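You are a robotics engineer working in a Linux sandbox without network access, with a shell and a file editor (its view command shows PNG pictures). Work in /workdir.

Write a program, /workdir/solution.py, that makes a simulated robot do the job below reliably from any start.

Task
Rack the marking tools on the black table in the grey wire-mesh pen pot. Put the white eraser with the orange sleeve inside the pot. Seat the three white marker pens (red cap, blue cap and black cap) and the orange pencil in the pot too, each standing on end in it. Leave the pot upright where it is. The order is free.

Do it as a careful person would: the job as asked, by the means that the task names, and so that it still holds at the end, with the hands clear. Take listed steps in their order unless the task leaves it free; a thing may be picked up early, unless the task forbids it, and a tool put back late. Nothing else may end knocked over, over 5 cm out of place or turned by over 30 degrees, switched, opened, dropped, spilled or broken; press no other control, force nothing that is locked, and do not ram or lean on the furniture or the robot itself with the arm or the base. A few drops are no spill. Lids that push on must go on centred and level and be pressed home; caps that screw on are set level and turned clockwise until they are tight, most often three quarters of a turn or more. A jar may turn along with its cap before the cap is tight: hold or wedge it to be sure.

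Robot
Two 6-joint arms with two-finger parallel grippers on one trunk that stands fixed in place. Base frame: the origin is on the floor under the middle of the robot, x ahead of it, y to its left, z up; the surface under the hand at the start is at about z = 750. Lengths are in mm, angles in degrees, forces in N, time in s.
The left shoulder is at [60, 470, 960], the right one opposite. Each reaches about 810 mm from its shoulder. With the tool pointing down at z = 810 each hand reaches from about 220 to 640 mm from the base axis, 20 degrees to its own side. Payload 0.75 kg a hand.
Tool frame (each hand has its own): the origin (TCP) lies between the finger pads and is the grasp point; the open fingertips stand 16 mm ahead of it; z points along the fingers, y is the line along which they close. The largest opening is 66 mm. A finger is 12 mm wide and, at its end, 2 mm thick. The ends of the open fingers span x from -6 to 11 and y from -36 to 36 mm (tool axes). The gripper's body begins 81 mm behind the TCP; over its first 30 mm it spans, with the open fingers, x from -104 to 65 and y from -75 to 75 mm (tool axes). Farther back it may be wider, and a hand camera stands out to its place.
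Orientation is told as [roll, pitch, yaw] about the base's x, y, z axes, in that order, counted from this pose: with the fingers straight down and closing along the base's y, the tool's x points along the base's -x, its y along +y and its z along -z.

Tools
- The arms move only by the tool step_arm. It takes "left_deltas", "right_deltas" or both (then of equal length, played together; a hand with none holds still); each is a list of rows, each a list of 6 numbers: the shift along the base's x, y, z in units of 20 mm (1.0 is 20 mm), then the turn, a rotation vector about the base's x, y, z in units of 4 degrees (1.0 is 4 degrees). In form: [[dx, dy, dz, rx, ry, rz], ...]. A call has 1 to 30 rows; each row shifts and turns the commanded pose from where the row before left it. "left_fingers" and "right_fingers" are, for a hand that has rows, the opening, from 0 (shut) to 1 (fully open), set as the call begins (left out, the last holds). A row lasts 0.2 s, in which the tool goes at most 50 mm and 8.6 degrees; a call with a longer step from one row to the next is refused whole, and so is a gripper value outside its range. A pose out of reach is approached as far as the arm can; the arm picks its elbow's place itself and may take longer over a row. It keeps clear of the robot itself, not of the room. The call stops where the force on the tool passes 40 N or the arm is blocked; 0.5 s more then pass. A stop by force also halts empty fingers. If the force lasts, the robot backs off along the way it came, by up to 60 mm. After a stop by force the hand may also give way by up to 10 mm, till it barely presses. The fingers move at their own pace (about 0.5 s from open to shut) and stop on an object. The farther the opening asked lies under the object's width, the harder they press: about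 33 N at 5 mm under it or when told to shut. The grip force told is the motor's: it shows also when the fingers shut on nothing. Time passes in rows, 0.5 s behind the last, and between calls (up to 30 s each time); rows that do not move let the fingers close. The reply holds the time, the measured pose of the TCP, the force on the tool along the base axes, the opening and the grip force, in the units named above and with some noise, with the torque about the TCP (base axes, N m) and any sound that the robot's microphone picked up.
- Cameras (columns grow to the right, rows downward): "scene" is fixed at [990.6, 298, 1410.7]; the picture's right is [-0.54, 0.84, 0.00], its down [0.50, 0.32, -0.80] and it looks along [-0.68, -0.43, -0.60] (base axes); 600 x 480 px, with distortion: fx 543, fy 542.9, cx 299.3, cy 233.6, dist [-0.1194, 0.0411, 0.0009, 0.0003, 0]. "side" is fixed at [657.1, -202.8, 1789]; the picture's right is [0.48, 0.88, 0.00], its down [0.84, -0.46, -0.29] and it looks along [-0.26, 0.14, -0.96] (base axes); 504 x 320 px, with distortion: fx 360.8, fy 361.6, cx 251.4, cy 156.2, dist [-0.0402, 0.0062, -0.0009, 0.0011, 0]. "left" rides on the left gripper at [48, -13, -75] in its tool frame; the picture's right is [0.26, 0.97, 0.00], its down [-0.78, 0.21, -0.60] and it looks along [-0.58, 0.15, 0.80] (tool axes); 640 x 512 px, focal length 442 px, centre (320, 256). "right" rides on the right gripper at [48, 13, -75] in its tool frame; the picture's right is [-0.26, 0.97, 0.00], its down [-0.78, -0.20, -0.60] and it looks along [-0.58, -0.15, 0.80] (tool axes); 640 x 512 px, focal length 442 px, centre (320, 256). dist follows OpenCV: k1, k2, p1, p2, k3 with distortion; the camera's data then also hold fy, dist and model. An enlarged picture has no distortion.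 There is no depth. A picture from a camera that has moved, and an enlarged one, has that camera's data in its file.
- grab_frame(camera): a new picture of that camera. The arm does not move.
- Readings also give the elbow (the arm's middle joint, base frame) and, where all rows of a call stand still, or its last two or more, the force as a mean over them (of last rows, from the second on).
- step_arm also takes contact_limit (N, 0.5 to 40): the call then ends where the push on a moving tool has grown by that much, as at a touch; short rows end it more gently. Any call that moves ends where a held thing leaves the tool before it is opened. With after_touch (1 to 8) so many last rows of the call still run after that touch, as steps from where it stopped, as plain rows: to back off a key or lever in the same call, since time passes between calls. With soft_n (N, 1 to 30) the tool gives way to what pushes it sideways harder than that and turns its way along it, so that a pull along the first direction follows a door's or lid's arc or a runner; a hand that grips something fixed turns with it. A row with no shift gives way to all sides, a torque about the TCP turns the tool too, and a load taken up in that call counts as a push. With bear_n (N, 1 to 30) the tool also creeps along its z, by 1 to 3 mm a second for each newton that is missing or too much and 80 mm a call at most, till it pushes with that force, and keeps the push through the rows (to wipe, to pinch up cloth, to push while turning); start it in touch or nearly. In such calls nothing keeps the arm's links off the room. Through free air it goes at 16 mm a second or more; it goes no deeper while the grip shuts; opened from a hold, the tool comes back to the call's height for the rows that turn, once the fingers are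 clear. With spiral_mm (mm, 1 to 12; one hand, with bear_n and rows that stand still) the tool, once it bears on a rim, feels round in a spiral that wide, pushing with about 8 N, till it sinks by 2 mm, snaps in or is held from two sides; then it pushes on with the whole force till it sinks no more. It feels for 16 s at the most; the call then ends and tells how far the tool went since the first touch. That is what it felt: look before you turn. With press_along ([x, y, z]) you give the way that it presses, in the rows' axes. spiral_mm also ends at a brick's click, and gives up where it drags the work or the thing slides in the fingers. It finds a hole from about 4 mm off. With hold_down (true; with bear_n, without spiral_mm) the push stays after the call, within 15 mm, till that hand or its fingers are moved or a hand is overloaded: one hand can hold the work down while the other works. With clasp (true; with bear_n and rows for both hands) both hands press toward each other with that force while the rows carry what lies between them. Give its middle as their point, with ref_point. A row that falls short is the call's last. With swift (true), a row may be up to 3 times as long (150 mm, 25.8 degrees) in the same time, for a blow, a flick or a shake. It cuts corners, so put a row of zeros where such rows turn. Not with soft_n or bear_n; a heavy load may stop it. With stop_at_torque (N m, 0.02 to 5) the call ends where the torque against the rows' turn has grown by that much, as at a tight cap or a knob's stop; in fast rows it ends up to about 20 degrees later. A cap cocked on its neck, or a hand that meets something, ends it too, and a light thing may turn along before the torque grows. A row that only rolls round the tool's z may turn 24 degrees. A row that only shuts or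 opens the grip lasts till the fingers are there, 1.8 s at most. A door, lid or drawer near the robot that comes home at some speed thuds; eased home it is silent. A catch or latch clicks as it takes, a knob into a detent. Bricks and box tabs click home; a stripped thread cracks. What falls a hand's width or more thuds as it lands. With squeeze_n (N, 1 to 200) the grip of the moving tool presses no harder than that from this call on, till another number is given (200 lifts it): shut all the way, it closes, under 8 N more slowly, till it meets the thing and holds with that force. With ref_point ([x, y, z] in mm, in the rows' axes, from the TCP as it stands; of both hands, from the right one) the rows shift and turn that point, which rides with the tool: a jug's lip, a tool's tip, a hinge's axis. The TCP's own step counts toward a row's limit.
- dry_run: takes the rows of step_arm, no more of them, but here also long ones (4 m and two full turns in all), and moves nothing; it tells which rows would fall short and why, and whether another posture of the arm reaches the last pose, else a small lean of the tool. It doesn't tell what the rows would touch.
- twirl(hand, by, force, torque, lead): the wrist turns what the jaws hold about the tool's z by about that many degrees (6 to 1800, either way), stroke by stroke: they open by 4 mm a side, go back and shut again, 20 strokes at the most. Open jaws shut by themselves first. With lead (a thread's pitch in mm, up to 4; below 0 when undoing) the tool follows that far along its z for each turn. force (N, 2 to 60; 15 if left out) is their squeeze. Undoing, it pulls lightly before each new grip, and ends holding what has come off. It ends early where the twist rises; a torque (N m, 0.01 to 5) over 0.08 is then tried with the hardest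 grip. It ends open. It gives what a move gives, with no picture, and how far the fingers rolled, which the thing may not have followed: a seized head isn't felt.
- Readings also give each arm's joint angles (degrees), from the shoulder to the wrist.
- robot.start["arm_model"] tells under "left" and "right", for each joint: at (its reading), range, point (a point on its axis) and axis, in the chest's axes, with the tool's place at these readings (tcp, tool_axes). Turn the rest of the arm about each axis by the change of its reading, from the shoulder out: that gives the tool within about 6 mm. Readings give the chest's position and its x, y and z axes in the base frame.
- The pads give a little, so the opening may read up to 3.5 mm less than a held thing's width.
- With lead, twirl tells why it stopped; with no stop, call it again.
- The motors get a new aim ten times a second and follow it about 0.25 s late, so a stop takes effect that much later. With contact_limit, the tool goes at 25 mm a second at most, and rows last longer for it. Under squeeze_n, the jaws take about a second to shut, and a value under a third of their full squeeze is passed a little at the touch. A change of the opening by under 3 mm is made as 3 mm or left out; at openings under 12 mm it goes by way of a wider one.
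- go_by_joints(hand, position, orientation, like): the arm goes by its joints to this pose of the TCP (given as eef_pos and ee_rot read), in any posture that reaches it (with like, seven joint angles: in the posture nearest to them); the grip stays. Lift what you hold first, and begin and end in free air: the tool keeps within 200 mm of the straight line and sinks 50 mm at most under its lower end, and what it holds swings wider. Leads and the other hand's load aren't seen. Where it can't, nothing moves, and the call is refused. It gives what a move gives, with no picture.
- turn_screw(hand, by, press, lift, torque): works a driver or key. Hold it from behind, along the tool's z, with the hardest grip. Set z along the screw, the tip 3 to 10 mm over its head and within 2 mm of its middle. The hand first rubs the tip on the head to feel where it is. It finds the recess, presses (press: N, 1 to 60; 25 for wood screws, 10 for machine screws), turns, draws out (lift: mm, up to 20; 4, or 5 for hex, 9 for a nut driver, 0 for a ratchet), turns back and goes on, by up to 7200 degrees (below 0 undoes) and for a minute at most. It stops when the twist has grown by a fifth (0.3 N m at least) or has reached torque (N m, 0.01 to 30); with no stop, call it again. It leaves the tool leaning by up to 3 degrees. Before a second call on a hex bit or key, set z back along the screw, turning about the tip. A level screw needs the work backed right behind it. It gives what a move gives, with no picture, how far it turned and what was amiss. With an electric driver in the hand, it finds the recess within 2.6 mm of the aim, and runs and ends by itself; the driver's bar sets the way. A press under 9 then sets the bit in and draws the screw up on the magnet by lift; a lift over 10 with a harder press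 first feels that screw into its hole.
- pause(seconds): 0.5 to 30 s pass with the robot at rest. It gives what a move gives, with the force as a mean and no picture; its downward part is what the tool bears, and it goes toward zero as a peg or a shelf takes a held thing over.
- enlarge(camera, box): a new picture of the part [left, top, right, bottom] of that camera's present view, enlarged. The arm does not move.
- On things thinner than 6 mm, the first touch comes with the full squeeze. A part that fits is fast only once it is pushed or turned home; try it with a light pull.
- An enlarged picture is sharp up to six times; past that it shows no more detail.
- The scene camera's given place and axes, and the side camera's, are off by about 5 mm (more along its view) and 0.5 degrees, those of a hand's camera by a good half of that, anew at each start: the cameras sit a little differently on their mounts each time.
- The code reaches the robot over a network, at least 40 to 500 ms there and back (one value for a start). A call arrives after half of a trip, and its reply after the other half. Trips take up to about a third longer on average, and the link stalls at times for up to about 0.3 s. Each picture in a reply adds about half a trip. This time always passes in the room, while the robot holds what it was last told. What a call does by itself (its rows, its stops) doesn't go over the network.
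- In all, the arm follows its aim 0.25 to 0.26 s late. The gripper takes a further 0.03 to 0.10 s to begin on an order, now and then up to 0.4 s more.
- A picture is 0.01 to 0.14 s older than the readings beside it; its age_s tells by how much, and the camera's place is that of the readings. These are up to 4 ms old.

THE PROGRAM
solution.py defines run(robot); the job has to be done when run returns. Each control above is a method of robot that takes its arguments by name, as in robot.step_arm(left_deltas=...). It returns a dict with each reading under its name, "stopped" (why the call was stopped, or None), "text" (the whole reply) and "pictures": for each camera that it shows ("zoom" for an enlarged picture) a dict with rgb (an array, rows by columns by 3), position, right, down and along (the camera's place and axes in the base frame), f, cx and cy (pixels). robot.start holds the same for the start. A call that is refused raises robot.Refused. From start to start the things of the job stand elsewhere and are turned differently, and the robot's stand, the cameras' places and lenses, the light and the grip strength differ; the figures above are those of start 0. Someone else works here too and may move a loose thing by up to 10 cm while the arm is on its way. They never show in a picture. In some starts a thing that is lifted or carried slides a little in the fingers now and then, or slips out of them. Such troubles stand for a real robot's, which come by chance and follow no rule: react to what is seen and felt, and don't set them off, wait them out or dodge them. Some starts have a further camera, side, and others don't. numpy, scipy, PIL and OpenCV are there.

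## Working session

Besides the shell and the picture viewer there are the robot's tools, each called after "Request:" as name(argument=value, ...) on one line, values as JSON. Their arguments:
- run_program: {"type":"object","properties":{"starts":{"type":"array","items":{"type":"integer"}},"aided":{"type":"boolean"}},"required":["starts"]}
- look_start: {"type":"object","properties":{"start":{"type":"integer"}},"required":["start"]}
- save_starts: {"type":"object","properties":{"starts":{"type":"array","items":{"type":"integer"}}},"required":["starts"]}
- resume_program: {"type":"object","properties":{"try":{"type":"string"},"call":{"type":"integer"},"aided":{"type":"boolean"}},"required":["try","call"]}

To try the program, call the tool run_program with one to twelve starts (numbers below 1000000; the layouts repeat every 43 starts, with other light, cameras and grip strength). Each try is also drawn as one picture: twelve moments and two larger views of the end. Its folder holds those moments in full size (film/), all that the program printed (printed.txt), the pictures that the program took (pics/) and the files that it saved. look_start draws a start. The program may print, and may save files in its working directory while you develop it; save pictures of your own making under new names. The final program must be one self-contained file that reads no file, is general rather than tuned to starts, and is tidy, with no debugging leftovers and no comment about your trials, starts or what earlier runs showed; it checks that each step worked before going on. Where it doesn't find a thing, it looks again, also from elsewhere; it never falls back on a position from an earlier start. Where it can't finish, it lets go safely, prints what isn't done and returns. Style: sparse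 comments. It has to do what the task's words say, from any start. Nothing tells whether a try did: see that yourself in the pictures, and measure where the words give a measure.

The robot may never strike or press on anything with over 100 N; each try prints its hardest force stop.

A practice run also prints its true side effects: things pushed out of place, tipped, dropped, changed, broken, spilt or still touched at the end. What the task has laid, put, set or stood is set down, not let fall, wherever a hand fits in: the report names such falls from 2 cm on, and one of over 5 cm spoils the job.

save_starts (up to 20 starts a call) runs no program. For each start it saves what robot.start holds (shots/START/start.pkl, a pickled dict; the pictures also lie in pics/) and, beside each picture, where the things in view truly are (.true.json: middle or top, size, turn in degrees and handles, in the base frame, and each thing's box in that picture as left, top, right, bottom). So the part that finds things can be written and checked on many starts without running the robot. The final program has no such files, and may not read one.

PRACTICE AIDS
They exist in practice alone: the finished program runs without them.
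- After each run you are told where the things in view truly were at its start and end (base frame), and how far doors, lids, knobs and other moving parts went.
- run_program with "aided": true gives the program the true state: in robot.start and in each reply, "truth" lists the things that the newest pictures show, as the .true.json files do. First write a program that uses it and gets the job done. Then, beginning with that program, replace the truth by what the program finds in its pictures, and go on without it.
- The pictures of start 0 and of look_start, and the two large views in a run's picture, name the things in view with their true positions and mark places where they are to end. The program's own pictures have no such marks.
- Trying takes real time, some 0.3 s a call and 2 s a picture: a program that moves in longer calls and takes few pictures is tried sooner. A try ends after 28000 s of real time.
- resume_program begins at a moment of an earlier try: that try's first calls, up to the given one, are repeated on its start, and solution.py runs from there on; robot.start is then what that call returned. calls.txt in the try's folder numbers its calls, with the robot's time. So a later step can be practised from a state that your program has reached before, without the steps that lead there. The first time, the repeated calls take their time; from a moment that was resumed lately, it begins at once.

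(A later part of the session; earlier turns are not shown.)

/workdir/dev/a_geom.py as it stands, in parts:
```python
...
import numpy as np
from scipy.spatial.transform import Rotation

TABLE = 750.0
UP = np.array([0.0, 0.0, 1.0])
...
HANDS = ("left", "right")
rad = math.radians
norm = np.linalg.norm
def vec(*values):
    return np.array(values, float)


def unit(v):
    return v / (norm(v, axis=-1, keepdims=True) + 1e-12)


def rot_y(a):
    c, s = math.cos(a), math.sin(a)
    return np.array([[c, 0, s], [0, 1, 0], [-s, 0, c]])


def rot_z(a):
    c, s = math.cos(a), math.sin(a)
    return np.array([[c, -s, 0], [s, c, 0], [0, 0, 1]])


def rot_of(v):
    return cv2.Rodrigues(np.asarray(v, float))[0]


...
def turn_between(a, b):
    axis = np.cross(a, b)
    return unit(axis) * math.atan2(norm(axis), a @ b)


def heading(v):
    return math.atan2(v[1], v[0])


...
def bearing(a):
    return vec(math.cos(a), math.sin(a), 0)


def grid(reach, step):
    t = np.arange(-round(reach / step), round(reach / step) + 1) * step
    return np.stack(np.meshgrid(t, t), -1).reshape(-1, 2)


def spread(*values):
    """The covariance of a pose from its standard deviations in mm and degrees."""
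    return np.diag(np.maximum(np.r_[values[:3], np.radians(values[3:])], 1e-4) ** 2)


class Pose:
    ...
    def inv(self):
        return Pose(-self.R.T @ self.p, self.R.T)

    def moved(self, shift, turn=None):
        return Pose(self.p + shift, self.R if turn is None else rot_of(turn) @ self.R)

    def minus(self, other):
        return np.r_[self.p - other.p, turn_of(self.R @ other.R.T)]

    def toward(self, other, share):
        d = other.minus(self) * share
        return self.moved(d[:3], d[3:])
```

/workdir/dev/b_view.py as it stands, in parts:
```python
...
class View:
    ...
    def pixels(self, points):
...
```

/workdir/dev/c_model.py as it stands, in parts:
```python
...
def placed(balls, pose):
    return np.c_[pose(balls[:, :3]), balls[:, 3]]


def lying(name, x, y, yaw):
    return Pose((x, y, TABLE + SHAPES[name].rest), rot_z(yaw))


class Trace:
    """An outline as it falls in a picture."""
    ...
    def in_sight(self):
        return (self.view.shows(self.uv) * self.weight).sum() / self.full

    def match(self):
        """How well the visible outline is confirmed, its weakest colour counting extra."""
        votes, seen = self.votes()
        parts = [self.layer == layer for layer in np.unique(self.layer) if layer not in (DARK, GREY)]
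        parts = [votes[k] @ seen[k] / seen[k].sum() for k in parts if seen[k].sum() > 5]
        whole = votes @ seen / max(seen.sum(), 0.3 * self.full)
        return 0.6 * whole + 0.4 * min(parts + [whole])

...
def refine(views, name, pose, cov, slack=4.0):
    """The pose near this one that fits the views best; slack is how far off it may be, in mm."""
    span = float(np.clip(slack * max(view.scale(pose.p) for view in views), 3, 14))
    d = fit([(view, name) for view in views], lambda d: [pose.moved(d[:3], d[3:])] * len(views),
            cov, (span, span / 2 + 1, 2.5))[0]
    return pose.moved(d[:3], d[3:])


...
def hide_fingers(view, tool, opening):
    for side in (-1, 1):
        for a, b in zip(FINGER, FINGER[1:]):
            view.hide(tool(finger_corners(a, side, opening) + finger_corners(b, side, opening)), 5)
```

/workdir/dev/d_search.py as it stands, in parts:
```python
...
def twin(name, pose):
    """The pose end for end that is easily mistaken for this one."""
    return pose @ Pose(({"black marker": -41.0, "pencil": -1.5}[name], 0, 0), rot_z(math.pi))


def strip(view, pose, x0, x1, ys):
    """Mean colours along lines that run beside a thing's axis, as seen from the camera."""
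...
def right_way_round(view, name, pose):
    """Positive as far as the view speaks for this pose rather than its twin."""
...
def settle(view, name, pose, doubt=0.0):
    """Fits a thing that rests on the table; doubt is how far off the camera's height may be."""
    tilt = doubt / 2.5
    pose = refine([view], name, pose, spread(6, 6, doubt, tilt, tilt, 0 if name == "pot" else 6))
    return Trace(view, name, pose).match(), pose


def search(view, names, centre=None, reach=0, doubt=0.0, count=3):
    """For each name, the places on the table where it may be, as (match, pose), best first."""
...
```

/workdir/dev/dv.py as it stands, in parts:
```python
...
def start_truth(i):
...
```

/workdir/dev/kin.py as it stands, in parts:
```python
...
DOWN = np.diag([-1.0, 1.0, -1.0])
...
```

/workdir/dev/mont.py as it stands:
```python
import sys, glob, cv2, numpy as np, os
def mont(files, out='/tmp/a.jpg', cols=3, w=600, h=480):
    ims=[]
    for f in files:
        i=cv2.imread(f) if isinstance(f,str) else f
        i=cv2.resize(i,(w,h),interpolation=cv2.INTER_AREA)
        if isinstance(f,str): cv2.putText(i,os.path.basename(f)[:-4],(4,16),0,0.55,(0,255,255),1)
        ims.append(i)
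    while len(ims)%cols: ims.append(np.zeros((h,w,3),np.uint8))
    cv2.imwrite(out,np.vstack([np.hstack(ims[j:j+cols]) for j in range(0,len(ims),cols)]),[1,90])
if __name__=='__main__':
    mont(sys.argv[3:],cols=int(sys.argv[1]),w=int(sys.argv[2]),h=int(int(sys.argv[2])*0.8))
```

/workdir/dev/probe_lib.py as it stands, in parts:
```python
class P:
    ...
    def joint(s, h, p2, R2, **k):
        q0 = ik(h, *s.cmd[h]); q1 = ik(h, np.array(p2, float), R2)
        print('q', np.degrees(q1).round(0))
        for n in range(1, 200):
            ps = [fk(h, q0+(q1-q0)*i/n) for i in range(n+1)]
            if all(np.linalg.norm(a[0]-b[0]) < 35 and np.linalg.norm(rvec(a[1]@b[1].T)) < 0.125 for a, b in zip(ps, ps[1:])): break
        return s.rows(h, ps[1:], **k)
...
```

```bash
cd /workdir/dev
cat > e_kin.py <<'EOF'


# ---------------------------------------------------------------- arm geometry

UPPER, FORE, HAND, BEND = 305.9, 300.0, 199.7, rad(11.25)
SIDE = {"left": 1, "right": -1}
SHOULDER = {hand: vec(60, 470 * side, 960) for hand, side in SIDE.items()}
LEAST = np.radians([-170, -98, 33, -168, 16, -168])
MOST = np.radians([170, 66, 165, 168, 121, 168])
EASY = np.radians([10, 10, 25, 25, 20, 25])


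def chain(hand, q):
    """Elbow, wrist and tool pose."""
    waist = rot_z(q[0])
    elbow = SHOULDER[hand] + UPPER * (waist @ rot_y(q[1] + BEND)[:, 2])
    fore = waist @ rot_y(q[1] + q[2])
    wrist = elbow + FORE * fore[:, 2]
    R = fore @ rot_z(q[3]) @ rot_y(q[4]) @ rot_z(q[5])
    return elbow, wrist, Pose(wrist + HAND * R[:, 2], R)


def solve(hand, tool):
    x, y, z = tool.p - HAND * tool.R[:, 2] - SHOULDER[hand]
    d = math.sqrt(x * x + y * y + z * z)
    if not 60 < d < UPPER + FORE:
        return None
    waist, line = math.atan2(y, x), math.atan2(math.hypot(x, y), z)
    above = math.acos((UPPER ** 2 + d * d - FORE ** 2) / (2 * UPPER * d))
    below = math.acos((FORE ** 2 + d * d - UPPER ** 2) / (2 * FORE * d))
    M = (rot_z(waist) @ rot_y(line + below)).T @ tool.R
    return vec(waist, line - above - BEND, above + below + BEND, math.atan2(M[1, 2], M[0, 2]),
               math.atan2(math.hypot(M[0, 2], M[1, 2]), M[2, 2]), math.atan2(M[2, 1], -M[2, 0]))


def awkwardness(q):
    """Grows near the joints' limits, a stretched elbow and a straight wrist."""
    room = -1 if q is None else np.minimum(q - LEAST, MOST - q)
    return math.inf if np.min(room) < 0 else float((np.maximum(1 - room / EASY, 0) ** 2).sum())


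def loads(q):
    """The levers by which gravity bends each joint."""
    sp, cp = math.sin(q[1] + q[2]), math.cos(q[1] + q[2])
    s4, c4, s5, c5 = math.sin(q[3]), math.cos(q[3]), math.sin(q[4]), math.cos(q[4])
    shoulder = 0.95 * math.sin(q[1] + BEND) + 0.7 * sp + 0.4 * (cp * c4 * s5 + sp * c5)
    return vec(0, shoulder, sp, -sp * s4 * s5, cp * s5 + c4 * sp * c5, 0)


def pointing(azimuth, tilt):
    return rot_z(azimuth) @ rot_y(-tilt) @ DOWN


def finger_points(opening):
    z = vec(16, 11, 6, 1, -4, -9, -14, -20, -26, -33, -42, -50, -58)
    x0, x1, y0, y1 = (np.interp(-z, -FINGER[:, 0], FINGER[:, k]) for k in range(1, 5))
    return np.vstack([np.c_[x, side * (opening / 2 + y), z, 0 * z]
                      for side in (-1, 1) for x in (x0, (x0 + x1) / 2, x1) for y in (y0, y1)])


def finger_balls(opening):
    return np.array([(2, side * (opening / 2 + y), z, r) for side in (-1, 1)
                     for y, z, r in ((2, 10, 7), (6, -4, 12), (13, -24, 19), (17, -48, 27))])


def body_balls(hand):
    rail = [(0, y, -88, 23) for y in np.linspace(-60, 60, 7)]
    return np.array(rail + [(50, -13 * SIDE[hand], -79, 15), (-52, 0, -112, 30), (-80, 0, -112, 32),
                            (0, 0, -125, 40), (0, 0, -160, 42), (0, 0, -200, 50)])


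def link_balls(hand, q):
    elbow, wrist, _ = chain(hand, q)
    t = np.linspace(0, 0.86, 7)[:, None]
    return np.c_[elbow + t * (wrist - elbow), np.full(len(t), 40)]
EOF
cat > f_belief.py <<'EOF'


# ---------------------------------------------------------------- what is known

# Joint offsets, base shift, give of the joints under load, and the camera's seat on the hand.
ARM_DOUBT = np.r_[np.radians([0.7, 0.6, 0.6, 2.4, 2.4, 2.4]), 7, 7, 4, np.radians([0, 0.3, 0.3, 0.2, 0.2, 0]),
                  2.2, 2.2, 3.5, np.radians([0.25] * 3)]
ARM_FLEX = np.radians([0, 0, 0, 0.2, 0.15, 0])
ARM_SLACK = spread(0.8, 0.8, 1.0, 0.2, 0.2, 0.15)
CAMERA_DOUBT = spread(6, 6, 12, 0.7, 0.7, 0.7)


def on_table(name, reach, turn):
    return spread(reach, reach, 0.2, 0.1, 0.1, 0 if name == "pot" else turn)


class Belief:
    """One Gaussian over the errors of arms and cameras and over the poses of the things."""

    def __init__(self):
        sizes = {hand: len(ARM_DOUBT) for hand in HANDS}
        sizes.update(dict.fromkeys([hand + " slack" for hand in HANDS] + ["scene", "side"] + list(SHAPES), 6))
        ends = np.cumsum(list(sizes.values()))
        self.slot = {key: np.arange(end - size, end) for (key, size), end in zip(sizes.items(), ends)}
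        self.x, self.P = np.zeros(ends[-1]), np.zeros((ends[-1],) * 2)
        self.base, self.holder, self.q, self.mount = {}, {}, {}, {}
        for hand in HANDS:
            self.reset(hand, np.diag(ARM_DOUBT ** 2))
            self.reset(hand + " slack", ARM_SLACK)
        for camera in ("scene", "side"):
            self.reset(camera, CAMERA_DOUBT)

    def reset(self, key, cov):
        k = self.slot[key]
        self.x[k], self.P[k], self.P[:, k] = 0, 0, 0
        self.P[np.ix_(k, k)] = cov

    def loosen(self, key, cov):
        self.P[np.ix_(self.slot[key], self.slot[key])] += cov

    def arm_at(self, hand, q):
        keep = math.exp(-norm(q - self.q.get(hand, q)) / rad(40))
        k = self.slot[hand + " slack"]
        self.x[k] *= keep
        self.P[k] *= keep
        self.P[:, k] *= keep
        self.loosen(hand + " slack", (1 - keep ** 2) * ARM_SLACK)
        self.q[hand] = q

    def put(self, name, pose, cov, hand=None):
        """Starts a thing afresh: in the room, or in the tool frame of a hand."""
        self.base[name], self.holder[name] = pose, hand
        self.reset(name, cov)

    def drop(self, name):
        self.base.pop(name, None)
        self.holder.pop(name, None)

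    def bend(self, hand, q, x):
        k = x[self.slot[hand]]
        return k[:6] + (ARM_FLEX + k[9:15]) * loads(q)

    def tool(self, hand, x=None, q=None):
        """Where the tool truly is at these joint readings."""
        x, q = self.x if x is None else x, self.q[hand] if q is None else q
        slack = x[self.slot[hand + " slack"]]
        return chain(hand, q + self.bend(hand, q, x))[2].moved(x[self.slot[hand][6:9]] + slack[:3], slack[3:])

    def joints(self, hand, tool):
        """The joint readings at which the tool is truly there."""
        slack = self.x[self.slot[hand + " slack"]]
        q = solve(hand, tool.moved(-self.x[self.slot[hand][6:9]] - slack[:3], -slack[3:]))
        return None if q is None else q - self.bend(hand, q, self.x)

    def camera(self, view, x=None):
        x = self.x if x is None else x
        error = x[self.slot[view.camera][-6:]]
        seat = self.tool(view.camera, x) @ self.mount[view.camera] if view.camera in HANDS else view.told
        return seat @ Pose(error[:3], rot_of(error[3:]))

    def own_pose(self, name, x=None):
        d = (self.x if x is None else x)[self.slot[name]]
        return self.base[name].moved(d[:3], d[3:])

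    def pose(self, name, x=None):
        hand = self.holder[name]
        return self.tool(hand, x) @ self.own_pose(name, x) if hand else self.own_pose(name, x)

    def balls(self, skip=()):
        return {name: placed(SHAPES[name].balls, self.pose(name)) for name in self.base
                if name != "pot" and name not in skip}

    def apparent(self, view, names):
        """The slots that bear on these things in this view, and their poses in it as those change."""
        carriers = {view.camera} | {self.holder[name] for name in names if self.holder[name]}
        keys = sorted(carriers) + [hand + " slack" for hand in HANDS if hand in carriers] + list(names)
        k = np.concatenate([self.slot[key] for key in keys])
        k = k[np.diag(self.P)[k] > 0]

        def place(d):
            x = self.x.copy()
            x[k] += d
            back = view.pose @ self.camera(view, x).inv()
            return [back @ self.pose(name, x) for name in names]

        return k, place

    def doubt(self, view, name):
        """The covariance of a thing's pose as this view would show it."""
        k, place = self.apparent(view, [name])
        here = place(np.zeros(len(k)))[0]
        J = np.array([place(1e-4 * e)[0].minus(here) for e in np.eye(len(k))]).T / 1e-4
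        return J @ self.P[np.ix_(k, k)] @ J.T

    def learn(self, view, found, limit=40):
        """Takes in the things found in a view, unless that strains what is known beyond the limit."""
        k, place = self.apparent(view, list(found))
        before = self.P[np.ix_(k, k)]
        d, after, strain = fit([(view, name) for name in found], place, before, (3, 4, 2.5), list(found.values()))
        if strain > limit:
            return False
        scale = np.sqrt(np.diag(before))
        gain = np.linalg.solve(before / np.outer(scale, scale), self.P[k] / scale[:, None]).T / scale
        self.x += gain @ d
        self.P -= gain @ (before - after) @ gain.T
        self.P = (self.P + self.P.T) / 2
        view.pose = self.camera(view)
        return True
EOF
cat > g_arm.py <<'EOF'


# ---------------------------------------------------------------- moving

SAG = np.radians([0, 1.0, 0.35, 0.46, 0.3, 0])
PLAY = np.radians([0.15, 0.95, 0.4, 0.18, 0.2, 0.18])
FULL_OPENING = 66.0


class Setback(Exception):
    pass


def eased(count):
    t = np.arange(1, count + 1) / count
    return t * t * (3 - 2 * t)


class Arms:
    """Drives the arms by their joints, allowing for their sag and for the friction that makes them lag."""

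    def __init__(self, robot, belief):
        self.robot, self.belief = robot, belief
        self.read, self.opening, self.asked = {}, {}, dict.fromkeys(HANDS, FULL_OPENING)
        self.note(robot.start)
        self.command = {hand: chain(hand, q - SAG * loads(q))[2] for hand, q in belief.q.items()}
        for hand in HANDS:
            belief.mount[hand] = self.read[hand].inv() @ View(robot.start["pictures"][hand], hand).told

    def note(self, reply):
        for hand in HANDS:
            R = Rotation.from_euler("xyz", reply[hand + "_ee_rot"], degrees=True).as_matrix() @ DOWN
            self.read[hand], self.opening[hand] = Pose(reply[hand + "_eef_pos"], R), reply[hand + "_gripper_width"]
            q = solve(hand, self.read[hand])
            if q is not None:
                self.belief.arm_at(hand, q)

    def jump(self, hand, q):
        """A free move by the robot's own planner, after which the commanded pose is known exactly."""
        tool, side = chain(hand, q)[2], -SIDE[hand]
        like = np.degrees([side * q[0], q[1], 0, q[2], side * q[3], q[4], side * q[5]])
        angles = Rotation.from_matrix(tool.R @ DOWN).as_euler("xyz", degrees=True)
        reply = self.robot.go_by_joints(hand=hand, position=tool.p.tolist(), orientation=angles.tolist(), like=like.tolist())
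        self.note(reply)
        self.command[hand] = self.read[hand] if reply["stopped"] else tool

    def send(self, hand, tools, opening=None):
        """Plays commanded poses; returns why the arm stopped, if it did."""
        rows, last = [], self.command[hand]
        for tool in tools:
            d = tool.minus(last)
            parts = int(max(norm(d[:3]) / 48, norm(d[3:]) / rad(8.4))) + 1
            rows += [(np.r_[d[:3] / 20, np.degrees(d[3:]) / 4] / parts).tolist()] * parts
            last = tool
        fingers = {}
        if opening is not None:
            self.asked[hand], fingers = opening, {hand + "_fingers": min(opening / FULL_OPENING, 1.0)}
        for first in range(0, len(rows), 30):
            reply = self.robot.step_arm(**{hand + "_deltas": rows[first:first + 30]}, **fingers)
            self.note(reply)
            if reply["stopped"]:
                self.command[hand] = self.read[hand]
                return reply["stopped"]
        self.command[hand] = last
        return None

    def follow(self, hand, path, opening=None):
        """Takes the joints along these readings."""
        q, aim = self.belief.q[hand], solve(hand, self.command[hand])
        lead = np.zeros(6) if aim is None else aim - q + SAG * loads(q)
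        tools = []
        for goal in path:
            step, q = goal - q, goal
            inside = np.clip(lead, -PLAY, PLAY)
            excess = (lead - inside) * math.exp(-norm(step) / rad(25)) * ((lead - inside) * step > -1e-7)
            lead = np.clip(inside + 15 * step, -PLAY, PLAY) + excess
            tools.append(chain(hand, q - SAG * loads(q) + lead)[2])
        return self.send(hand, tools, opening)

    def swing(self, hand, goal, opening=None):
        """Moves straight in the joints' own space."""
        for slower in (1, 1.5, 2.5, 4):
            q = self.belief.q[hand]
            tools = [chain(hand, q + t * (goal - q))[2] for t in np.linspace(0, 1, 9)]
            steps = np.array([b.minus(a) for a, b in zip(tools, tools[1:])])
            size = 8 * max(norm(steps[:, :3], axis=1).max() / 30, norm(steps[:, 3:], axis=1).max() / rad(6))
            stopped = self.follow(hand, [q + t * (goal - q) for t in eased(int(slower * size) + 3)], opening)
            if not stopped:
                return
            if "force" not in stopped:
                break
        raise Setback(f"the {hand} arm stopped: {stopped}")

    def line(self, hand, goal, pace=12.0, opening=None):
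        """Moves the tool straight to a true pose; returns why it stopped, if it did."""
        start = self.belief.tool(hand)
        d = goal.minus(start)
        count = int(max(norm(d[:3]), 150 * norm(d[3:])) / pace) + 2
        path = [self.belief.joints(hand, start.toward(goal, t)) for t in eased(count)]
        if any(q is None for q in path):
            raise Setback(f"the {hand} arm can't go straight there")
        return self.follow(hand, path, opening)

    def go(self, hand, goal, within=4.0, points=((0, 0, 10),), pace=12.0, opening=None):
        """Moves straight and corrects until these points of the tool frame are near their goals."""
        for attempt in range(4):
            stopped = self.line(hand, goal, pace / (1 + attempt), opening)
            if stopped and "force" not in stopped:
                raise Setback(f"the {hand} arm stopped: {stopped}")
            miss = (self.belief.tool(hand)(points) - goal(points)) * (1, 1, 0.6)
            if norm(miss, axis=1).max() < within:
                break
        return norm(miss, axis=1).max()

    def grip(self, hand, opening):
        self.send(hand, [self.command[hand]] * 4, opening)
        return self.opening[hand]
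EOF
```

```text
(no output)
```

```bash
cd /workdir/dev
python3 - <<'EOF'
s=open('f_belief.py').read()
s=s.replace('CAMERA_DOUBT = spread(6, 6, 12, 0.7, 0.7, 0.7)','CAMERA_DOUBT = spread(8, 8, 8, 0.7, 0.7, 0.7)')
s=s.replace('''        seat = self.tool(view.camera, x) @ self.mount[view.camera] if view.camera in HANDS else view.told
        return seat @ Pose(error[:3], rot_of(error[3:]))
''','''        if view.camera not in HANDS:
            return view.told.moved(error[:3], error[3:])
        return self.tool(view.camera, x) @ self.mount[view.camera] @ Pose(error[:3], rot_of(error[3:]))
''')
open('f_belief.py','w').write(s)
s=open('g_arm.py').read()
a=s.index('    def swing('); b=s.index('    def line(')
s=s[:a]+'''    def swing(self, hand, goal, lift, slowness=1.0, opening=None):
        """Moves through the joints' own space; returns why it stopped, if it did."""
        q = self.belief.q[hand]
        tools = [chain(hand, between(q, goal, lift, t))[2] for t in np.linspace(0, 1, 9)]
        steps = np.array([b.minus(a) for a, b in zip(tools, tools[1:])])
        size = np.maximum(norm(steps[:, :3], axis=1) / 26, norm(steps[:, 3:], axis=1) / rad(5.5)).sum()
        return self.follow(hand, [between(q, goal, lift, t) for t in eased(int(slowness * size) + 3)], opening)

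'''+s[b:]
s=s.replace('''class Arms:''','''def between(start, goal, lift, t):
    """A way between two postures, on which the shoulder rises by lift."""
    return start + t * t * (3 - 2 * t) * (goal - start) - vec(0, lift * math.sin(math.pi * t), 0, 0, 0, 0)


class Arms:''')
open('g_arm.py','w').write(s)
EOF
cat > h_eyes.py <<'EOF'


# ---------------------------------------------------------------- looking

ENOUGH = {"pot": 0.2, "eraser": 0.5, "pencil": 0.42, "red marker": 0.42, "blue marker": 0.42, "black marker": 0.33}
HELD = spread(3, 0.5, 3, 1, 4, 1)


def tinted(view, pose):
    """Whether a marker's barrel has a red or a blue cap at either end."""
    for option in (pose, twin("black marker", pose)):
        cap = strip(view, option, 28, 60, vec(-3, 0, 3))
        if cap is not None:
            r, g, b = cap.mean(0)
            if max(r - max(g, b), b - r) > 0.3 * (cap.mean() + 25):
                return True
    return False


class Eyes:
    def __init__(self, robot, belief, arms):
        self.robot, self.belief, self.arms = robot, belief, arms
        self.fixed = {camera: View(picture, camera) for camera, picture in robot.start["pictures"].items()
                      if camera in ("scene", "side")}
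        self.racked = []
        self.facing = {}

    def view(self, camera, about=None, reach=0):
        """A new picture, if asked enlarged about a point; None where that point is out of the picture."""
        if about is None:
            picture = self.robot.grab_frame(camera=camera)["pictures"][camera]
        else:
            wide = self.fixed[camera]
            wide.pose = self.belief.camera(wide)
            uv, half = wide.pixels(about), max(reach * wide.scale(about), 20)
            if np.any(uv < 0) or np.any(uv > wide.size):
                return None
            box = np.r_[np.maximum(uv - half, 0), np.minimum(uv + half, wide.size - 1)]
            picture = self.robot.enlarge(camera=camera, box=[int(v) for v in box])["pictures"]["zoom"]
        view = View(picture, camera)
        if camera in HANDS:
            tool = view.told @ self.belief.mount[camera].inv()
            self.belief.arm_at(camera, solve(camera, tool))
            hide_fingers(view, tool, self.arms.opening[camera])
        self.furnish(view)
        return view

    def furnish(self, view):
        view.pose = self.belief.camera(view)
        view.blockers = self.belief.balls()
        for hand in HANDS:
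            if hand != view.camera:
                gripper = np.vstack([finger_balls(self.arms.opening[hand]), body_balls(hand)])
                view.blockers[hand] = np.vstack([placed(gripper, self.belief.tool(hand)),
                                                 link_balls(hand, self.belief.q[hand])])

    def plausible(self, view, name, match, pose):
        if match < ENOUGH[name] or name == "black marker" and tinted(view, pose):
            return False
        return name == "pot" or "pot" not in self.belief.base or norm((pose.p - self.belief.pose("pot").p)[:2]) > 40

    def locate(self, view, name, reach=0):
        """The pose in which the view shows a thing, or None; reach widens the search on the table."""
        expected, cov = self.belief.pose(name), self.belief.doubt(view, name)
        sigma = math.sqrt(np.linalg.eigvalsh(cov[:3, :3])[-1])
        if not reach and Trace(view, name, expected).in_sight() < (0.3 if sigma < 8 else 0.15):
            return None
        options = []
        if sigma < 8:
            pose = refine([view], name, expected, 2 * cov + spread(1, 1, 0.5, 0.3, 0.3, 0.5), 2 * sigma + 2)
            options.append((Trace(view, name, pose).match(), pose))
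        if self.belief.holder[name] or name in self.racked:
            return options[0][1] if options and options[0][0] > ENOUGH[name] else None
        if not options or options[0][0] < ENOUGH[name] + 0.2:
            doubt = min(math.sqrt(cov[2, 2]), 8)
            options += search(view, [name], expected.p, min(3 * sigma + 12, 90) + reach, doubt, 2)[name]
        options = [(match, pose) for match, pose in options if self.plausible(view, name, match, pose)]
        return max(options, key=lambda entry: entry[0])[1] if options else None

    def turn_about(self, view, name, pose):
        """Weighs up which way round the pencil or the black marker lies, and returns its pose in the view."""
        known = self.belief.pose(name)
        if pose.R[:, 0] @ known.R[:, 0] < 0:
            pose = twin(name, pose)
        evidence = right_way_round(view, name, pose) * min(view.scale(pose.p), 1.5)
        self.facing[name] = self.facing.get(name, 0) + float(np.clip(evidence, -3, 3))
        if self.facing[name] < 0:
            self.facing[name] *= -1
            self.belief.put(name, twin(name, known), on_table(name, 30, 15))
            pose = twin(name, pose)
        return settle(view, name, pose, 2)[1]

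    def has_moved(self, view, name, pose):
        cov = self.belief.doubt(view, name)
        floor = 1.5 + 0.3 * math.sqrt(np.diag(cov)[:3].max())
        k = [0, 1] if name == "pot" else [0, 1, 5]
        miss = pose.minus(self.belief.pose(name))[k]
        return miss @ np.linalg.solve((cov + spread(floor, floor, 0, 0, 0, 2))[np.ix_(k, k)], miss) > 16

    def lay(self, name, pose):
        self.belief.put(name, lying(name, *pose.p[:2], heading(pose.R[:, 0])), on_table(name, 40, 20))

    def observe(self, view, names=None, hunt=None):
        """Learns from a view; returns the things that it confirms."""
        belief, found = self.belief, {}
        for name in [name for name in names or belief.base if name in belief.base]:
            pose = self.locate(view, name, 120 if name == hunt else 0)
            if pose is None:
                continue
            if not belief.holder[name] and name not in self.racked:
                if name in ("pencil", "black marker"):
                    pose = self.turn_about(view, name, pose)
                if self.has_moved(view, name, pose):
                    self.lay(name, pose)
            found[name] = pose
        if not found or belief.learn(view, found):
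            return set(found)
        for left_out in found if len(found) > 1 else ():
            rest = {name: pose for name, pose in found.items() if name != left_out}
            if belief.learn(view, rest, 25):
                return set(rest)
        return set()

    def discover(self, view, names, centre=None, reach=0, doubt=0.0):
        """Searches a view for things whose places aren't known."""
        found = {}
        for name, options in search(view, names, centre, reach, doubt).items():
            options = [pose for match, pose in options if self.plausible(view, name, match, pose)]
            if options:
                found[name], self.facing[name] = options[0], 0.3
                self.lay(name, options[0])
        if found:
            self.belief.learn(view, found)
        return set(found)
EOF
cat > i_plan.py <<'EOF'


# ---------------------------------------------------------------- planning

POT = SHAPES["pot"]
STAND_FRONT, STAND_TOP = 178, 845


class Room:
    """What the hands have to keep clear of."""

    def __init__(self, belief, skip=()):
        self.pot = belief.pose("pot").p if "pot" in belief.base else None
        self.balls = np.vstack(list(belief.balls(skip).values()) + [np.array([(0, 0, 0, 1.0)])])

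    def gap(self, balls, table=True):
        (x, y, z), r = balls[:, :3].T, balls[:, 3]
        gaps = [np.maximum(x - STAND_FRONT, z - STAND_TOP), np.maximum(np.hypot(x - 60, np.abs(y) - 470) - 100, z - 1000),
                (cdist(balls[:, :3], self.balls[:, :3]) - self.balls[:, 3]).min(1)]
        if table:
            gaps.append(z - TABLE)
        if self.pot is not None:
            wall = np.abs(np.hypot(x - self.pot[0], y - self.pot[1]) - (POT.radius + POT.inner) / 2)
            gaps.append(np.hypot(wall, np.maximum(z - TABLE - POT.height + 1.7, 0)) - 1.8)
        return float((np.min(gaps, 0) - r).min())

    def arm_gap(self, hand, q, tool, carried=None):
        balls = [finger_balls(FULL_OPENING), body_balls(hand)] + ([] if carried is None else [carried])
        return self.gap(np.vstack([placed(np.vstack(balls), tool), link_balls(hand, q)]))


def route(belief, hand, goal, room, carried=None):
    """How far the shoulder has to rise on the way to a posture."""
    start, ts = belief.q[hand], np.linspace(0, 1, 25)
    best = (-math.inf, 0)
    for lift in np.radians([0, 5, 10, 16, 24, 34, 46]):
        path = [between(start, goal, lift, t) for t in ts]
        gaps = np.array([room.arm_gap(hand, q, belief.tool(hand, q=q), carried) for q in path])
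        wanted = np.minimum(35, np.minimum(gaps[0] - 4 + 150 * ts, gaps[-1] - 4 + 150 * (1 - ts)))
        best = max(best, (min((gaps - wanted).min(), 0), -lift))
        if best[0] >= 0:
            break
    return -best[1]


def viewpoint(belief, hand, room, target, azimuth, tilt, distance, rolled=False):
    """The posture nearest to the wished one from which the hand's camera sees a target past the fingers."""
    best = (math.inf, None)
    for turn in np.radians([0, 20, -20, 45, -45, 75, -75, 110, -110]):
        for more in np.radians([0, 15, 30]):
            for farther in (0, 50, 110, 190):
                R = pointing(azimuth + turn, tilt + more) @ rot_z(math.pi * rolled)
                ray = vec(48, 0, -75) + (distance + farther) * vec(-0.4, 0, 0.92)
                tool = Pose(target - R @ ray, R)
                q = belief.joints(hand, tool)
                cost = abs(turn) + 1.5 * more + farther / 120 + awkwardness(q)
                if cost < best[0] and room.arm_gap(hand, q, tool) > 45:
                    best = (cost, q)
    return best[1]


def approach_opening(name):
    return SHAPES[name].width + 16


def grasp_pose(name, pose, end, tilt, inset):
    """The tool, pointing along a lying thing, with its fingertips on the table at inset from one end."""
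    along = -end * unit(pose.R[:, 0] * (1, 1, 0))
    R = pointing(heading(along), tilt)
    spot = pose.p - along * (SHAPES[name].length / 2 - inset)
    return Pose(vec(*spot[:2], TABLE) - R @ vec(8, 0, 16), R)


def end_inset(name, end):
    return {"eraser": 7, "pencil": 24 if end > 0 else 14}.get(name, 13)


def grasp_cost(belief, hand, room, name, tool):
    """Awkwardness and closeness to other things, on the table and on the way down to it."""
    cost = 0
    for rise in (0, 25, 60):
        raised = tool.moved(rise * UP)
        q = belief.joints(hand, raised)
        cost += awkwardness(q) / 2
        if cost == math.inf:
            return cost
        fingers = room.gap(placed(finger_points(approach_opening(name)), raised), table=False)
        body = room.gap(np.vstack([placed(body_balls(hand), raised), link_balls(hand, q)]))
        if fingers < 2 or body < 7:
            return math.inf
        cost += max(0, 1 - fingers / 12) + max(0, 1 - body / 22)
    return cost


class Placing:
    """Where a held thing goes in the pot, and the line along which the tool takes it there."""

    def __init__(self, cost, tool, way, azimuth):
        self.cost, self.tool, self.way, self.azimuth = cost, tool, way, azimuth

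    def raised(self, height):
        return self.tool.moved(self.way * height / self.way[2])


def foot_of(name, grip):
    """The free end of a held thing and the direction from it to the fingers, in the tool frame."""
    back = grip.R[:, 0] * -np.sign(grip.p @ grip.R[:, 0])
    return grip.p - back * SHAPES[name].length / 2, back


def reach_cost(belief, hand, room, placing, opening):
    cost = 0
    for height in (0, 30, 70, 130):
        tool = placing.raised(height)
        q = belief.joints(hand, tool)
        cost += awkwardness(q) / 3
        if cost == math.inf:
            return cost
        if height < 100:
            fingers = room.gap(placed(finger_points(opening), tool))
            body = room.gap(np.vstack([placed(body_balls(hand), tool), link_balls(hand, q)]))
            if fingers < 1 or body < 5:
                return math.inf
            cost += max(0, 1 - fingers / 6) + max(0, 1 - body / 18)
    return cost


def eraser_placing(belief, hand, room, grip, azimuths):
    """The fingers take the eraser as far down as they fit into the pot."""
    thing, fingers = placed(SHAPES["eraser"].balls, grip), finger_points(SHAPES["eraser"].width + 5)
    depths = []
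    for tilt in np.radians([5, 12, 19, 26]):
        R = pointing(0, tilt) @ rot_z(math.pi)
        hand_points, thing_points = placed(fingers, Pose(R=R)), placed(thing, Pose(R=R))
        for x in np.arange(-12, 13, 2.0):
            points = np.vstack([hand_points, thing_points])
            outside = np.hypot(points[:, 0] + x, points[:, 1]) + points[:, 3] > POT.inner - 2.5
            lowest = (thing_points[:, 2] - thing_points[:, 3]).min()
            z = max(POT.height + 2.5 - (points[outside, 2] - points[outside, 3]).min(), POT.floor - lowest)
            depths.append((z + lowest - POT.floor, Pose((x, 0, z), R)))
    drop, local = min(depths, key=lambda entry: entry[0])
    best = Placing(math.inf, None, UP, 0)
    for azimuth in azimuths:
        option = Placing(0, Pose(vec(*room.pot[:2], TABLE), rot_z(azimuth)) @ local, UP, azimuth)
        option.cost = drop / 8 + reach_cost(belief, hand, room, option, SHAPES["eraser"].width)
        option.drop = drop
        best = min(best, option, key=lambda placing: placing.cost)
    return best


def free_lines(name, room):
    """Feet on the pot's floor and directions along which a pen goes in, with the gap that it keeps."""
    r = SHAPES[name].radius
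    feet = grid(34, 2.5)
    feet = feet[norm(feet, axis=1) < POT.inner - r - 1.5]
    leans = np.array([(0, 0)] + [math.tan(rad(lean)) * bearing(rad(a))[:2] for lean in (6, 12, 18) for a in range(0, 360, 30)])
    feet, leans = np.repeat(feet, len(leans), 0), np.tile(leans, (len(feet), 1))
    wall = POT.inner - r - np.maximum(norm(feet, axis=1) - 2, norm(feet + leans * (POT.height - POT.floor), axis=1))
    feet, leans, wall = feet[wall > 2], leans[wall > 2], wall[wall > 2]
    feet = np.c_[feet + room.pot[:2], np.full(len(feet), TABLE + POT.floor)]
    ways = unit(np.c_[leans, np.ones(len(leans))])
    gap = wall
    for ball in room.balls[norm(room.balls[:, :2] - room.pot[:2], axis=1) < 70]:
        gap = np.minimum(gap, norm(np.cross(ball[:3] - feet, ways), axis=1) - ball[3] - r)
    return feet, ways, gap


def pen_placing(belief, hand, room, name, grip, azimuths, lines, toward):
    feet, ways, gap = lines
    foot, back = foot_of(name, grip)
    slant = math.atan2(back[0], -back[2])
    best, options = Placing(math.inf, None, UP, 0), []
    for azimuth in azimuths:
        R = pointing(azimuth, slant) @ rot_z(math.pi)
        if awkwardness(belief.joints(hand, Pose(room.pot + 60 * UP - R @ foot, R))) > 3:
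            continue
        f = bearing(azimuth if toward is None else toward)
        cost = (0.25 * np.maximum(4.5 - gap, 0) ** 2 + 0.06 * ((feet - room.pot) @ f + 30)
                + 4 * norm(ways[:, :2] - 0.2 * f[:2], axis=1) + 0.02 * np.abs((feet - room.pot) @ np.cross(UP, f)))
        options += [(cost[k], azimuth, R, k) for k in np.argsort(cost)[:25]]
    for cost, azimuth, R, k in sorted(options, key=lambda entry: entry[0]):
        if cost < best.cost:
            R = rot_of(turn_between(R @ back, ways[k])) @ R
            option = Placing(0, Pose(feet[k] - R @ foot, R), ways[k], azimuth)
            option.cost = cost + reach_cost(belief, hand, room, option, SHAPES[name].width + 8)
            option.gap = gap[k]
            best = min(best, option, key=lambda placing: placing.cost)
    return best
EOF
cat > j_job.py <<'EOF'


# ---------------------------------------------------------------- the job

ORDER = ["eraser", "pencil", "red marker", "blue marker", "black marker"]
AZIMUTHS = np.radians(np.arange(-150, 151, 15))


class Job:
    def __init__(self, robot):
        self.belief = Belief()
        self.arms = Arms(robot, self.belief)
        self.eyes = Eyes(robot, self.belief, self.arms)
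        self.racked = self.eyes.racked
        self.calibrated, self.toward = set(), None

    def held(self, hand):
        return [name for name, holder in self.belief.holder.items() if holder == hand]

    def travel(self, hand, goal, opening=None):
        held = self.held(hand)
        carried = placed(SHAPES[held[0]].balls, self.belief.own_pose(held[0])) if held else None
        for slowness in (1, 1.5, 2.5, 4):
            lift = route(self.belief, hand, goal, Room(self.belief, held), carried)
            stopped = self.arms.swing(hand, goal, lift, slowness, opening)
            if not stopped:
                return
            if "force" not in stopped:
                break
        raise Setback(f"the {hand} arm stopped: {stopped}")

    def parking(self, hand):
        return solve(hand, Pose((280, 500 * SIDE[hand], 1080), DOWN))

    def park(self, hand):
        if np.abs(self.belief.q[hand] - self.parking(hand)).max() > rad(6):
            self.travel(hand, self.parking(hand))

    def look(self, hand, hunt=None):
        return self.eyes.observe(self.eyes.view(hand), hunt=hunt)

    def calibrate(self, hand):
        """Looks at the things from several sides, which tells how the arm truly stands."""
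        belief = self.belief
        near = sorted(belief.base, key=lambda name: norm(belief.pose(name).p - SHOULDER[hand] - vec(330, -200 * SIDE[hand], 0)))
        target = np.mean([belief.pose(name).p for name in near[:2] + ["pot"]], 0)
        outward = heading(target - SHOULDER[hand])
        for turn, tilt, distance, rolled in ((0, 10, 380, False), (60, 20, 300, False), (50, 40, 330, True),
                                             (-60, 20, 300, False), (-50, 40, 330, True)):
            q = viewpoint(belief, hand, Room(belief), target, outward + rad(turn), rad(tilt), distance, rolled)
            if q is not None:
                self.travel(hand, q)
                self.look(hand)
        self.calibrated.add(hand)

    def placing(self, hand, name, grip, azimuths=AZIMUTHS, lines=None):
        room = Room(self.belief, [name])
        if name == "eraser":
            return eraser_placing(self.belief, hand, room, grip, azimuths)
        return pen_placing(self.belief, hand, room, name, grip, azimuths, lines or free_lines(name, room), self.toward)

    def plan(self, name, hands=HANDS):
        """The best grasp from which a thing can go straight into the pot: cost, hand, end, tilt."""
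        pose, room = self.belief.pose(name), Room(self.belief, [name])
        lines = None if name == "eraser" else free_lines(name, room)
        best = (math.inf, None, 0, 0)
        for hand in hands:
            for end in (1, -1):
                for tilt in np.radians([40, 47, 32, 24]):
                    tool = grasp_pose(name, pose, end, tilt, end_inset(name, end))
                    cost = grasp_cost(self.belief, hand, room, name, tool) + abs(tilt - rad(40))
                    if cost < best[0]:
                        cost += self.placing(hand, name, tool.inv() @ pose, lines=lines).cost
                        if cost < best[0]:
                            best = (cost, hand, end, tilt)
        return best

    def pick(self, name, hand, end, tilt):
        belief, arms = self.belief, self.arms
        grasp = lambda: grasp_pose(name, belief.pose(name), end, tilt, end_inset(name, end))
        self.travel(hand, belief.joints(hand, grasp().moved(60 * UP)), approach_opening(name))
        for height in (60, 16):
            arms.go(hand, grasp().moved(height * UP), 6 if height > 20 else 2.5)
            if name not in self.look(hand):
                raise Setback(f"the {name} isn't where it was")
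        arms.go(hand, grasp().moved(8 * UP), 2.0, pace=5)
        arms.line(hand, grasp().moved(-4 * UP), 3)
        width = arms.grip(hand, 0)
        if not -5 < width - SHAPES[name].width < 5:
            raise Setback(f"the fingers missed the {name}")
        grip = grasp().inv() @ belief.pose(name)
        belief.put(name, grip, HELD, hand)
        tool = belief.tool(hand)
        arms.line(hand, tool.moved(20 * UP), 5)
        arms.line(hand, tool.moved(70 * UP))
        self.look(hand)

    def look_at_pot(self, hand):
        self.look(hand)
        for camera in self.eyes.fixed:
            view = self.eyes.view(camera, self.belief.pose("pot").p + 110 * UP, 150)
            if view:
                self.eyes.observe(view, ["pot"] + self.held(hand))

    def seat(self, name, hand):
        belief, arms = self.belief, self.arms
        placing = self.placing(hand, name, belief.own_pose(name))
        if placing.cost == math.inf:
            raise Setback(f"no way into the pot for the {name}")
        top = 150 if name != "eraser" else 115
        self.travel(hand, belief.joints(hand, placing.raised(top)))
        self.look_at_pot(hand)
        foot = foot_of(name, belief.own_pose(name))[0]
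        for height in (105, 70, 35, 12):
            placing = self.placing(hand, name, belief.own_pose(name), [placing.azimuth]) if height > 100 else placing
            arms.go(hand, placing.raised(height), 2.0, (foot, (0, 0, 10)), 8)
            if height in (105, 35):
                self.look(hand)
        arms.go(hand, placing.raised(0), 2.0, (foot, (0, 0, 10)), 4)
        self.look_at_pot(hand)
        if name != "eraser" and self.toward is None:
            self.toward = heading(placing.way)
        pose = belief.pose(name)
        arms.grip(hand, max(SHAPES[name].width + (5 if name == "eraser" else 8), 14))
        belief.put(name, pose, spread(5, 5, 3, 10, 10, 10))
        self.racked.append(name)
        tool = belief.tool(hand)
        out = UP if name == "eraser" else -tool.R[:, 2]
        arms.line(hand, tool.moved(45 * out), 6)
        arms.line(hand, tool.moved(45 * out + 60 * UP))
        self.eyes.view(hand)
        for camera in self.eyes.fixed:
            self.eyes.view(camera, belief.pose("pot").p + 70 * UP, 100)
        self.contents()

    def rack(self, name):
        cost, hand, end, tilt = self.plan(name)
        if hand is None:
            raise Setback(f"no way to take the {name}")
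        for other in HANDS:
            if other != hand:
                self.park(other)
        if hand not in self.calibrated:
            self.calibrate(hand)
        pose = self.belief.pose(name)
        q = viewpoint(self.belief, hand, Room(self.belief), pose.p, heading(-end * pose.R[:, 0]), rad(10), 240)
        self.travel(hand, q, FULL_OPENING)
        if name not in self.look(hand, name):
            raise Setback(f"the {name} isn't where it was")
        cost, hand, end, tilt = self.plan(name, [hand])
        if hand is None:
            raise Setback(f"no way to take the {name}")
        self.pick(name, hand, end, tilt)
        self.seat(name, hand)

    def run(self):
        for hand in HANDS:
            self.arms.jump(hand, self.parking(hand))
        self.eyes.discover(self.eyes.view("scene"), list(SHAPES))
        if "side" in self.eyes.fixed:
            self.eyes.observe(self.eyes.view("side"), TOOLS)
        for name in ORDER:
            try:
                self.rack(name)
            except Setback as trouble:
                print(trouble)
                for hand in HANDS:
                    if self.held(hand):
                        return
                    self.arms.line(hand, self.belief.tool(hand).moved(60 * UP), opening=40)
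        for hand in HANDS:
            self.park(hand)


def run(robot):
    Job(robot).run()
EOF
sed -i 's/^from scipy.spatial.transform import Rotation/from scipy.spatial.distance import cdist\nfrom scipy.spatial.transform import Rotation/' a_geom.py
cat > load.py <<'EOF'
import glob as _g
for _f in sorted(_g.glob('/workdir/dev/[a-k]_*.py'))+['/workdir/dev/dv.py']: exec(compile(open(_f).read(),_f,'exec'))
cv2.setNumThreads(1)
EOF
cat > t16.py <<'EOF'
exec(open('load.py').read())
class R: pass
for i in range(30):
    s,tr=start_truth(i); r=R(); r.start=s; j=Job(r)
    for n,P in tr.items(): j.eyes.lay(n,P)
    t0=time.time(); line=f'{i:2d} pot {tr["pot"].p[:2]}'
    for n in ORDER:
        c,h,e,t=j.plan(n); line+=f' | {n[:5]} '+(f'{h[0]} {c:4.1f} {math.degrees(t):.0f}' if h else '   ----- ')
        j.belief.drop(n)
    print(line,f'{time.time()-t0:.1f}s')
EOF
python3 t16.py
```

```text
 0 pot [ 500. -124.] | erase    -----  | penci r  0.6 24 | red m l  1.3 24 | blue  r  0.3 40 | black r  1.9 40 0.4s
 1 pot [450. 112.] | erase    -----  | penci l -0.0 40 | red m    -----  | blue  l  0.3 40 | black r  1.2 32 0.9s
 2 pot [486. 239.] | erase l  4.7 32 | penci l  0.1 32 | red m l  0.3 40 | blue     -----  | black l  0.3 40 0.3s
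 3 pot [569. 245.] | erase l  4.8 32 | penci    -----  | red m l  0.3 40 | blue     -----  | black l  0.3 40 0.2s
 4 pot [442. 229.] | erase    -----  | penci    -----  | red m l  1.2 24 | blue     -----  | black    -----  0.1s
 5 pot [ 450. -180.] | erase r  3.0 47 | penci r  1.2 24 | red m r  1.0 40 | blue     -----  | black r  1.9 24 1.1s
 6 pot [462. 193.] | erase l  2.9 47 | penci    -----  | red m l  0.3 40 | blue     -----  | black    -----  0.2s
 7 pot [532. 161.] | erase l  3.1 40 | penci l -0.0 40 | red m l  0.3 40 | blue  l  1.0 24 | black    -----  0.3s
 8 pot [464. 238.] | erase l  3.4 40 | penci l  0.3 32 | red m l  0.3 40 | blue  l  2.0 24 | black l  0.3 40 0.8s
 9 pot [499. 266.] | erase    -----  | penci l -0.0 40 | red m l  1.4 24 | blue  l  0.3 40 | black l  0.6 24 0.2s
10 pot [ 400. -192.] | erase r  4.1 40 | penci    -----  | red m r  0.6 24 | blue  l  1.6 24 | black r  0.7 24 0.4s
11 pot [ 400. -121.] | erase r  3.0 47 | penci r  0.2 24 | red m l  0.8 24 | blue  l  0.7 24 | black r  0.3 40 1.3s
12 pot [398. 105.] | erase l  4.8 32 | penci    -----  | red m l  1.4 24 | blue  l  0.4 40 | black r  0.6 24 0.5s
13 pot [456. 128.] | erase    -----  | penci r  1.1 40 | red m l  1.3 24 | blue     -----  | black r  1.0 24 0.7s
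14 pot [500.  35.] | erase    -----  | penci r  1.1 24 | red m    -----  | blue  l  0.5 40 | black r  0.6 32 1.5s
15 pot [493.  43.] | erase    -----  | penci    -----  | red m    -----  | blue  l  1.3 24 | black r  0.6 32 0.4s
16 pot [450. -61.] | erase r  3.3 40 | penci r  0.3 40 | red m l  1.0 32 | blue  l  0.5 32 | black r  1.7 40 1.3s
17 pot [630. 172.] | erase    -----  | penci l  0.4 32 | red m l  0.5 32 | blue  l  0.5 32 | black l  0.6 32 1.4s
18 pot [580. 186.] | erase    -----  | penci l -0.0 40 | red m l  1.1 40 | blue  l  1.0 24 | black l  0.5 32 0.2s
19 pot [ 500. -124.] | erase r  3.4 40 | penci r  0.3 32 | red m l  1.3 24 | blue  r  0.3 40 | black r  0.3 40 0.9s
20 pot [581. 128.] | erase    -----  | penci l  0.1 32 | red m    -----  | blue  l  0.3 40 | black    -----  0.7s
21 pot [ 500. -104.] | erase r  2.9 47 | penci r  0.0 40 | red m l  1.1 24 | blue  r  0.9 24 | black r  0.4 40 1.1s
22 pot [455.  41.] | erase    -----  | penci l  1.3 24 | red m l  0.7 24 | blue  l  0.6 40 | black r  1.9 47 0.7s
23 pot [519. 162.] | erase    -----  | penci l  1.4 24 | red m l  1.3 24 | blue  l  1.1 40 | black    -----  0.5s
24 pot [529. 111.] | erase    -----  | penci l  0.0 40 | red m l  1.1 24 | blue  l  0.6 32 | black    -----  0.1s
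25 pot [573.  90.] | erase    -----  | penci l  2.5 47 | red m l  0.5 40 | blue  l  0.6 32 | black    -----  0.6s
26 pot [500. -78.] | erase r  3.6 40 | penci r  1.2 40 | red m l  0.9 32 | blue  r  0.5 32 | black r  0.3 40 1.4s
27 pot [400. -11.] | erase r  3.7 40 | penci    -----  | red m l  0.3 40 | blue  l  0.7 32 | black r  0.7 32 0.4s
28 pot [484.  72.] | erase    -----  | penci r  0.4 32 | red m l  0.3 40 | blue     -----  | black r  0.8 40 1.1s
29 pot [537. 149.] | erase l  3.1 40 | penci l -0.0 40 | red m l  0.7 47 | blue  l  0.4 40 | black l  0.5 32 0.4s
```

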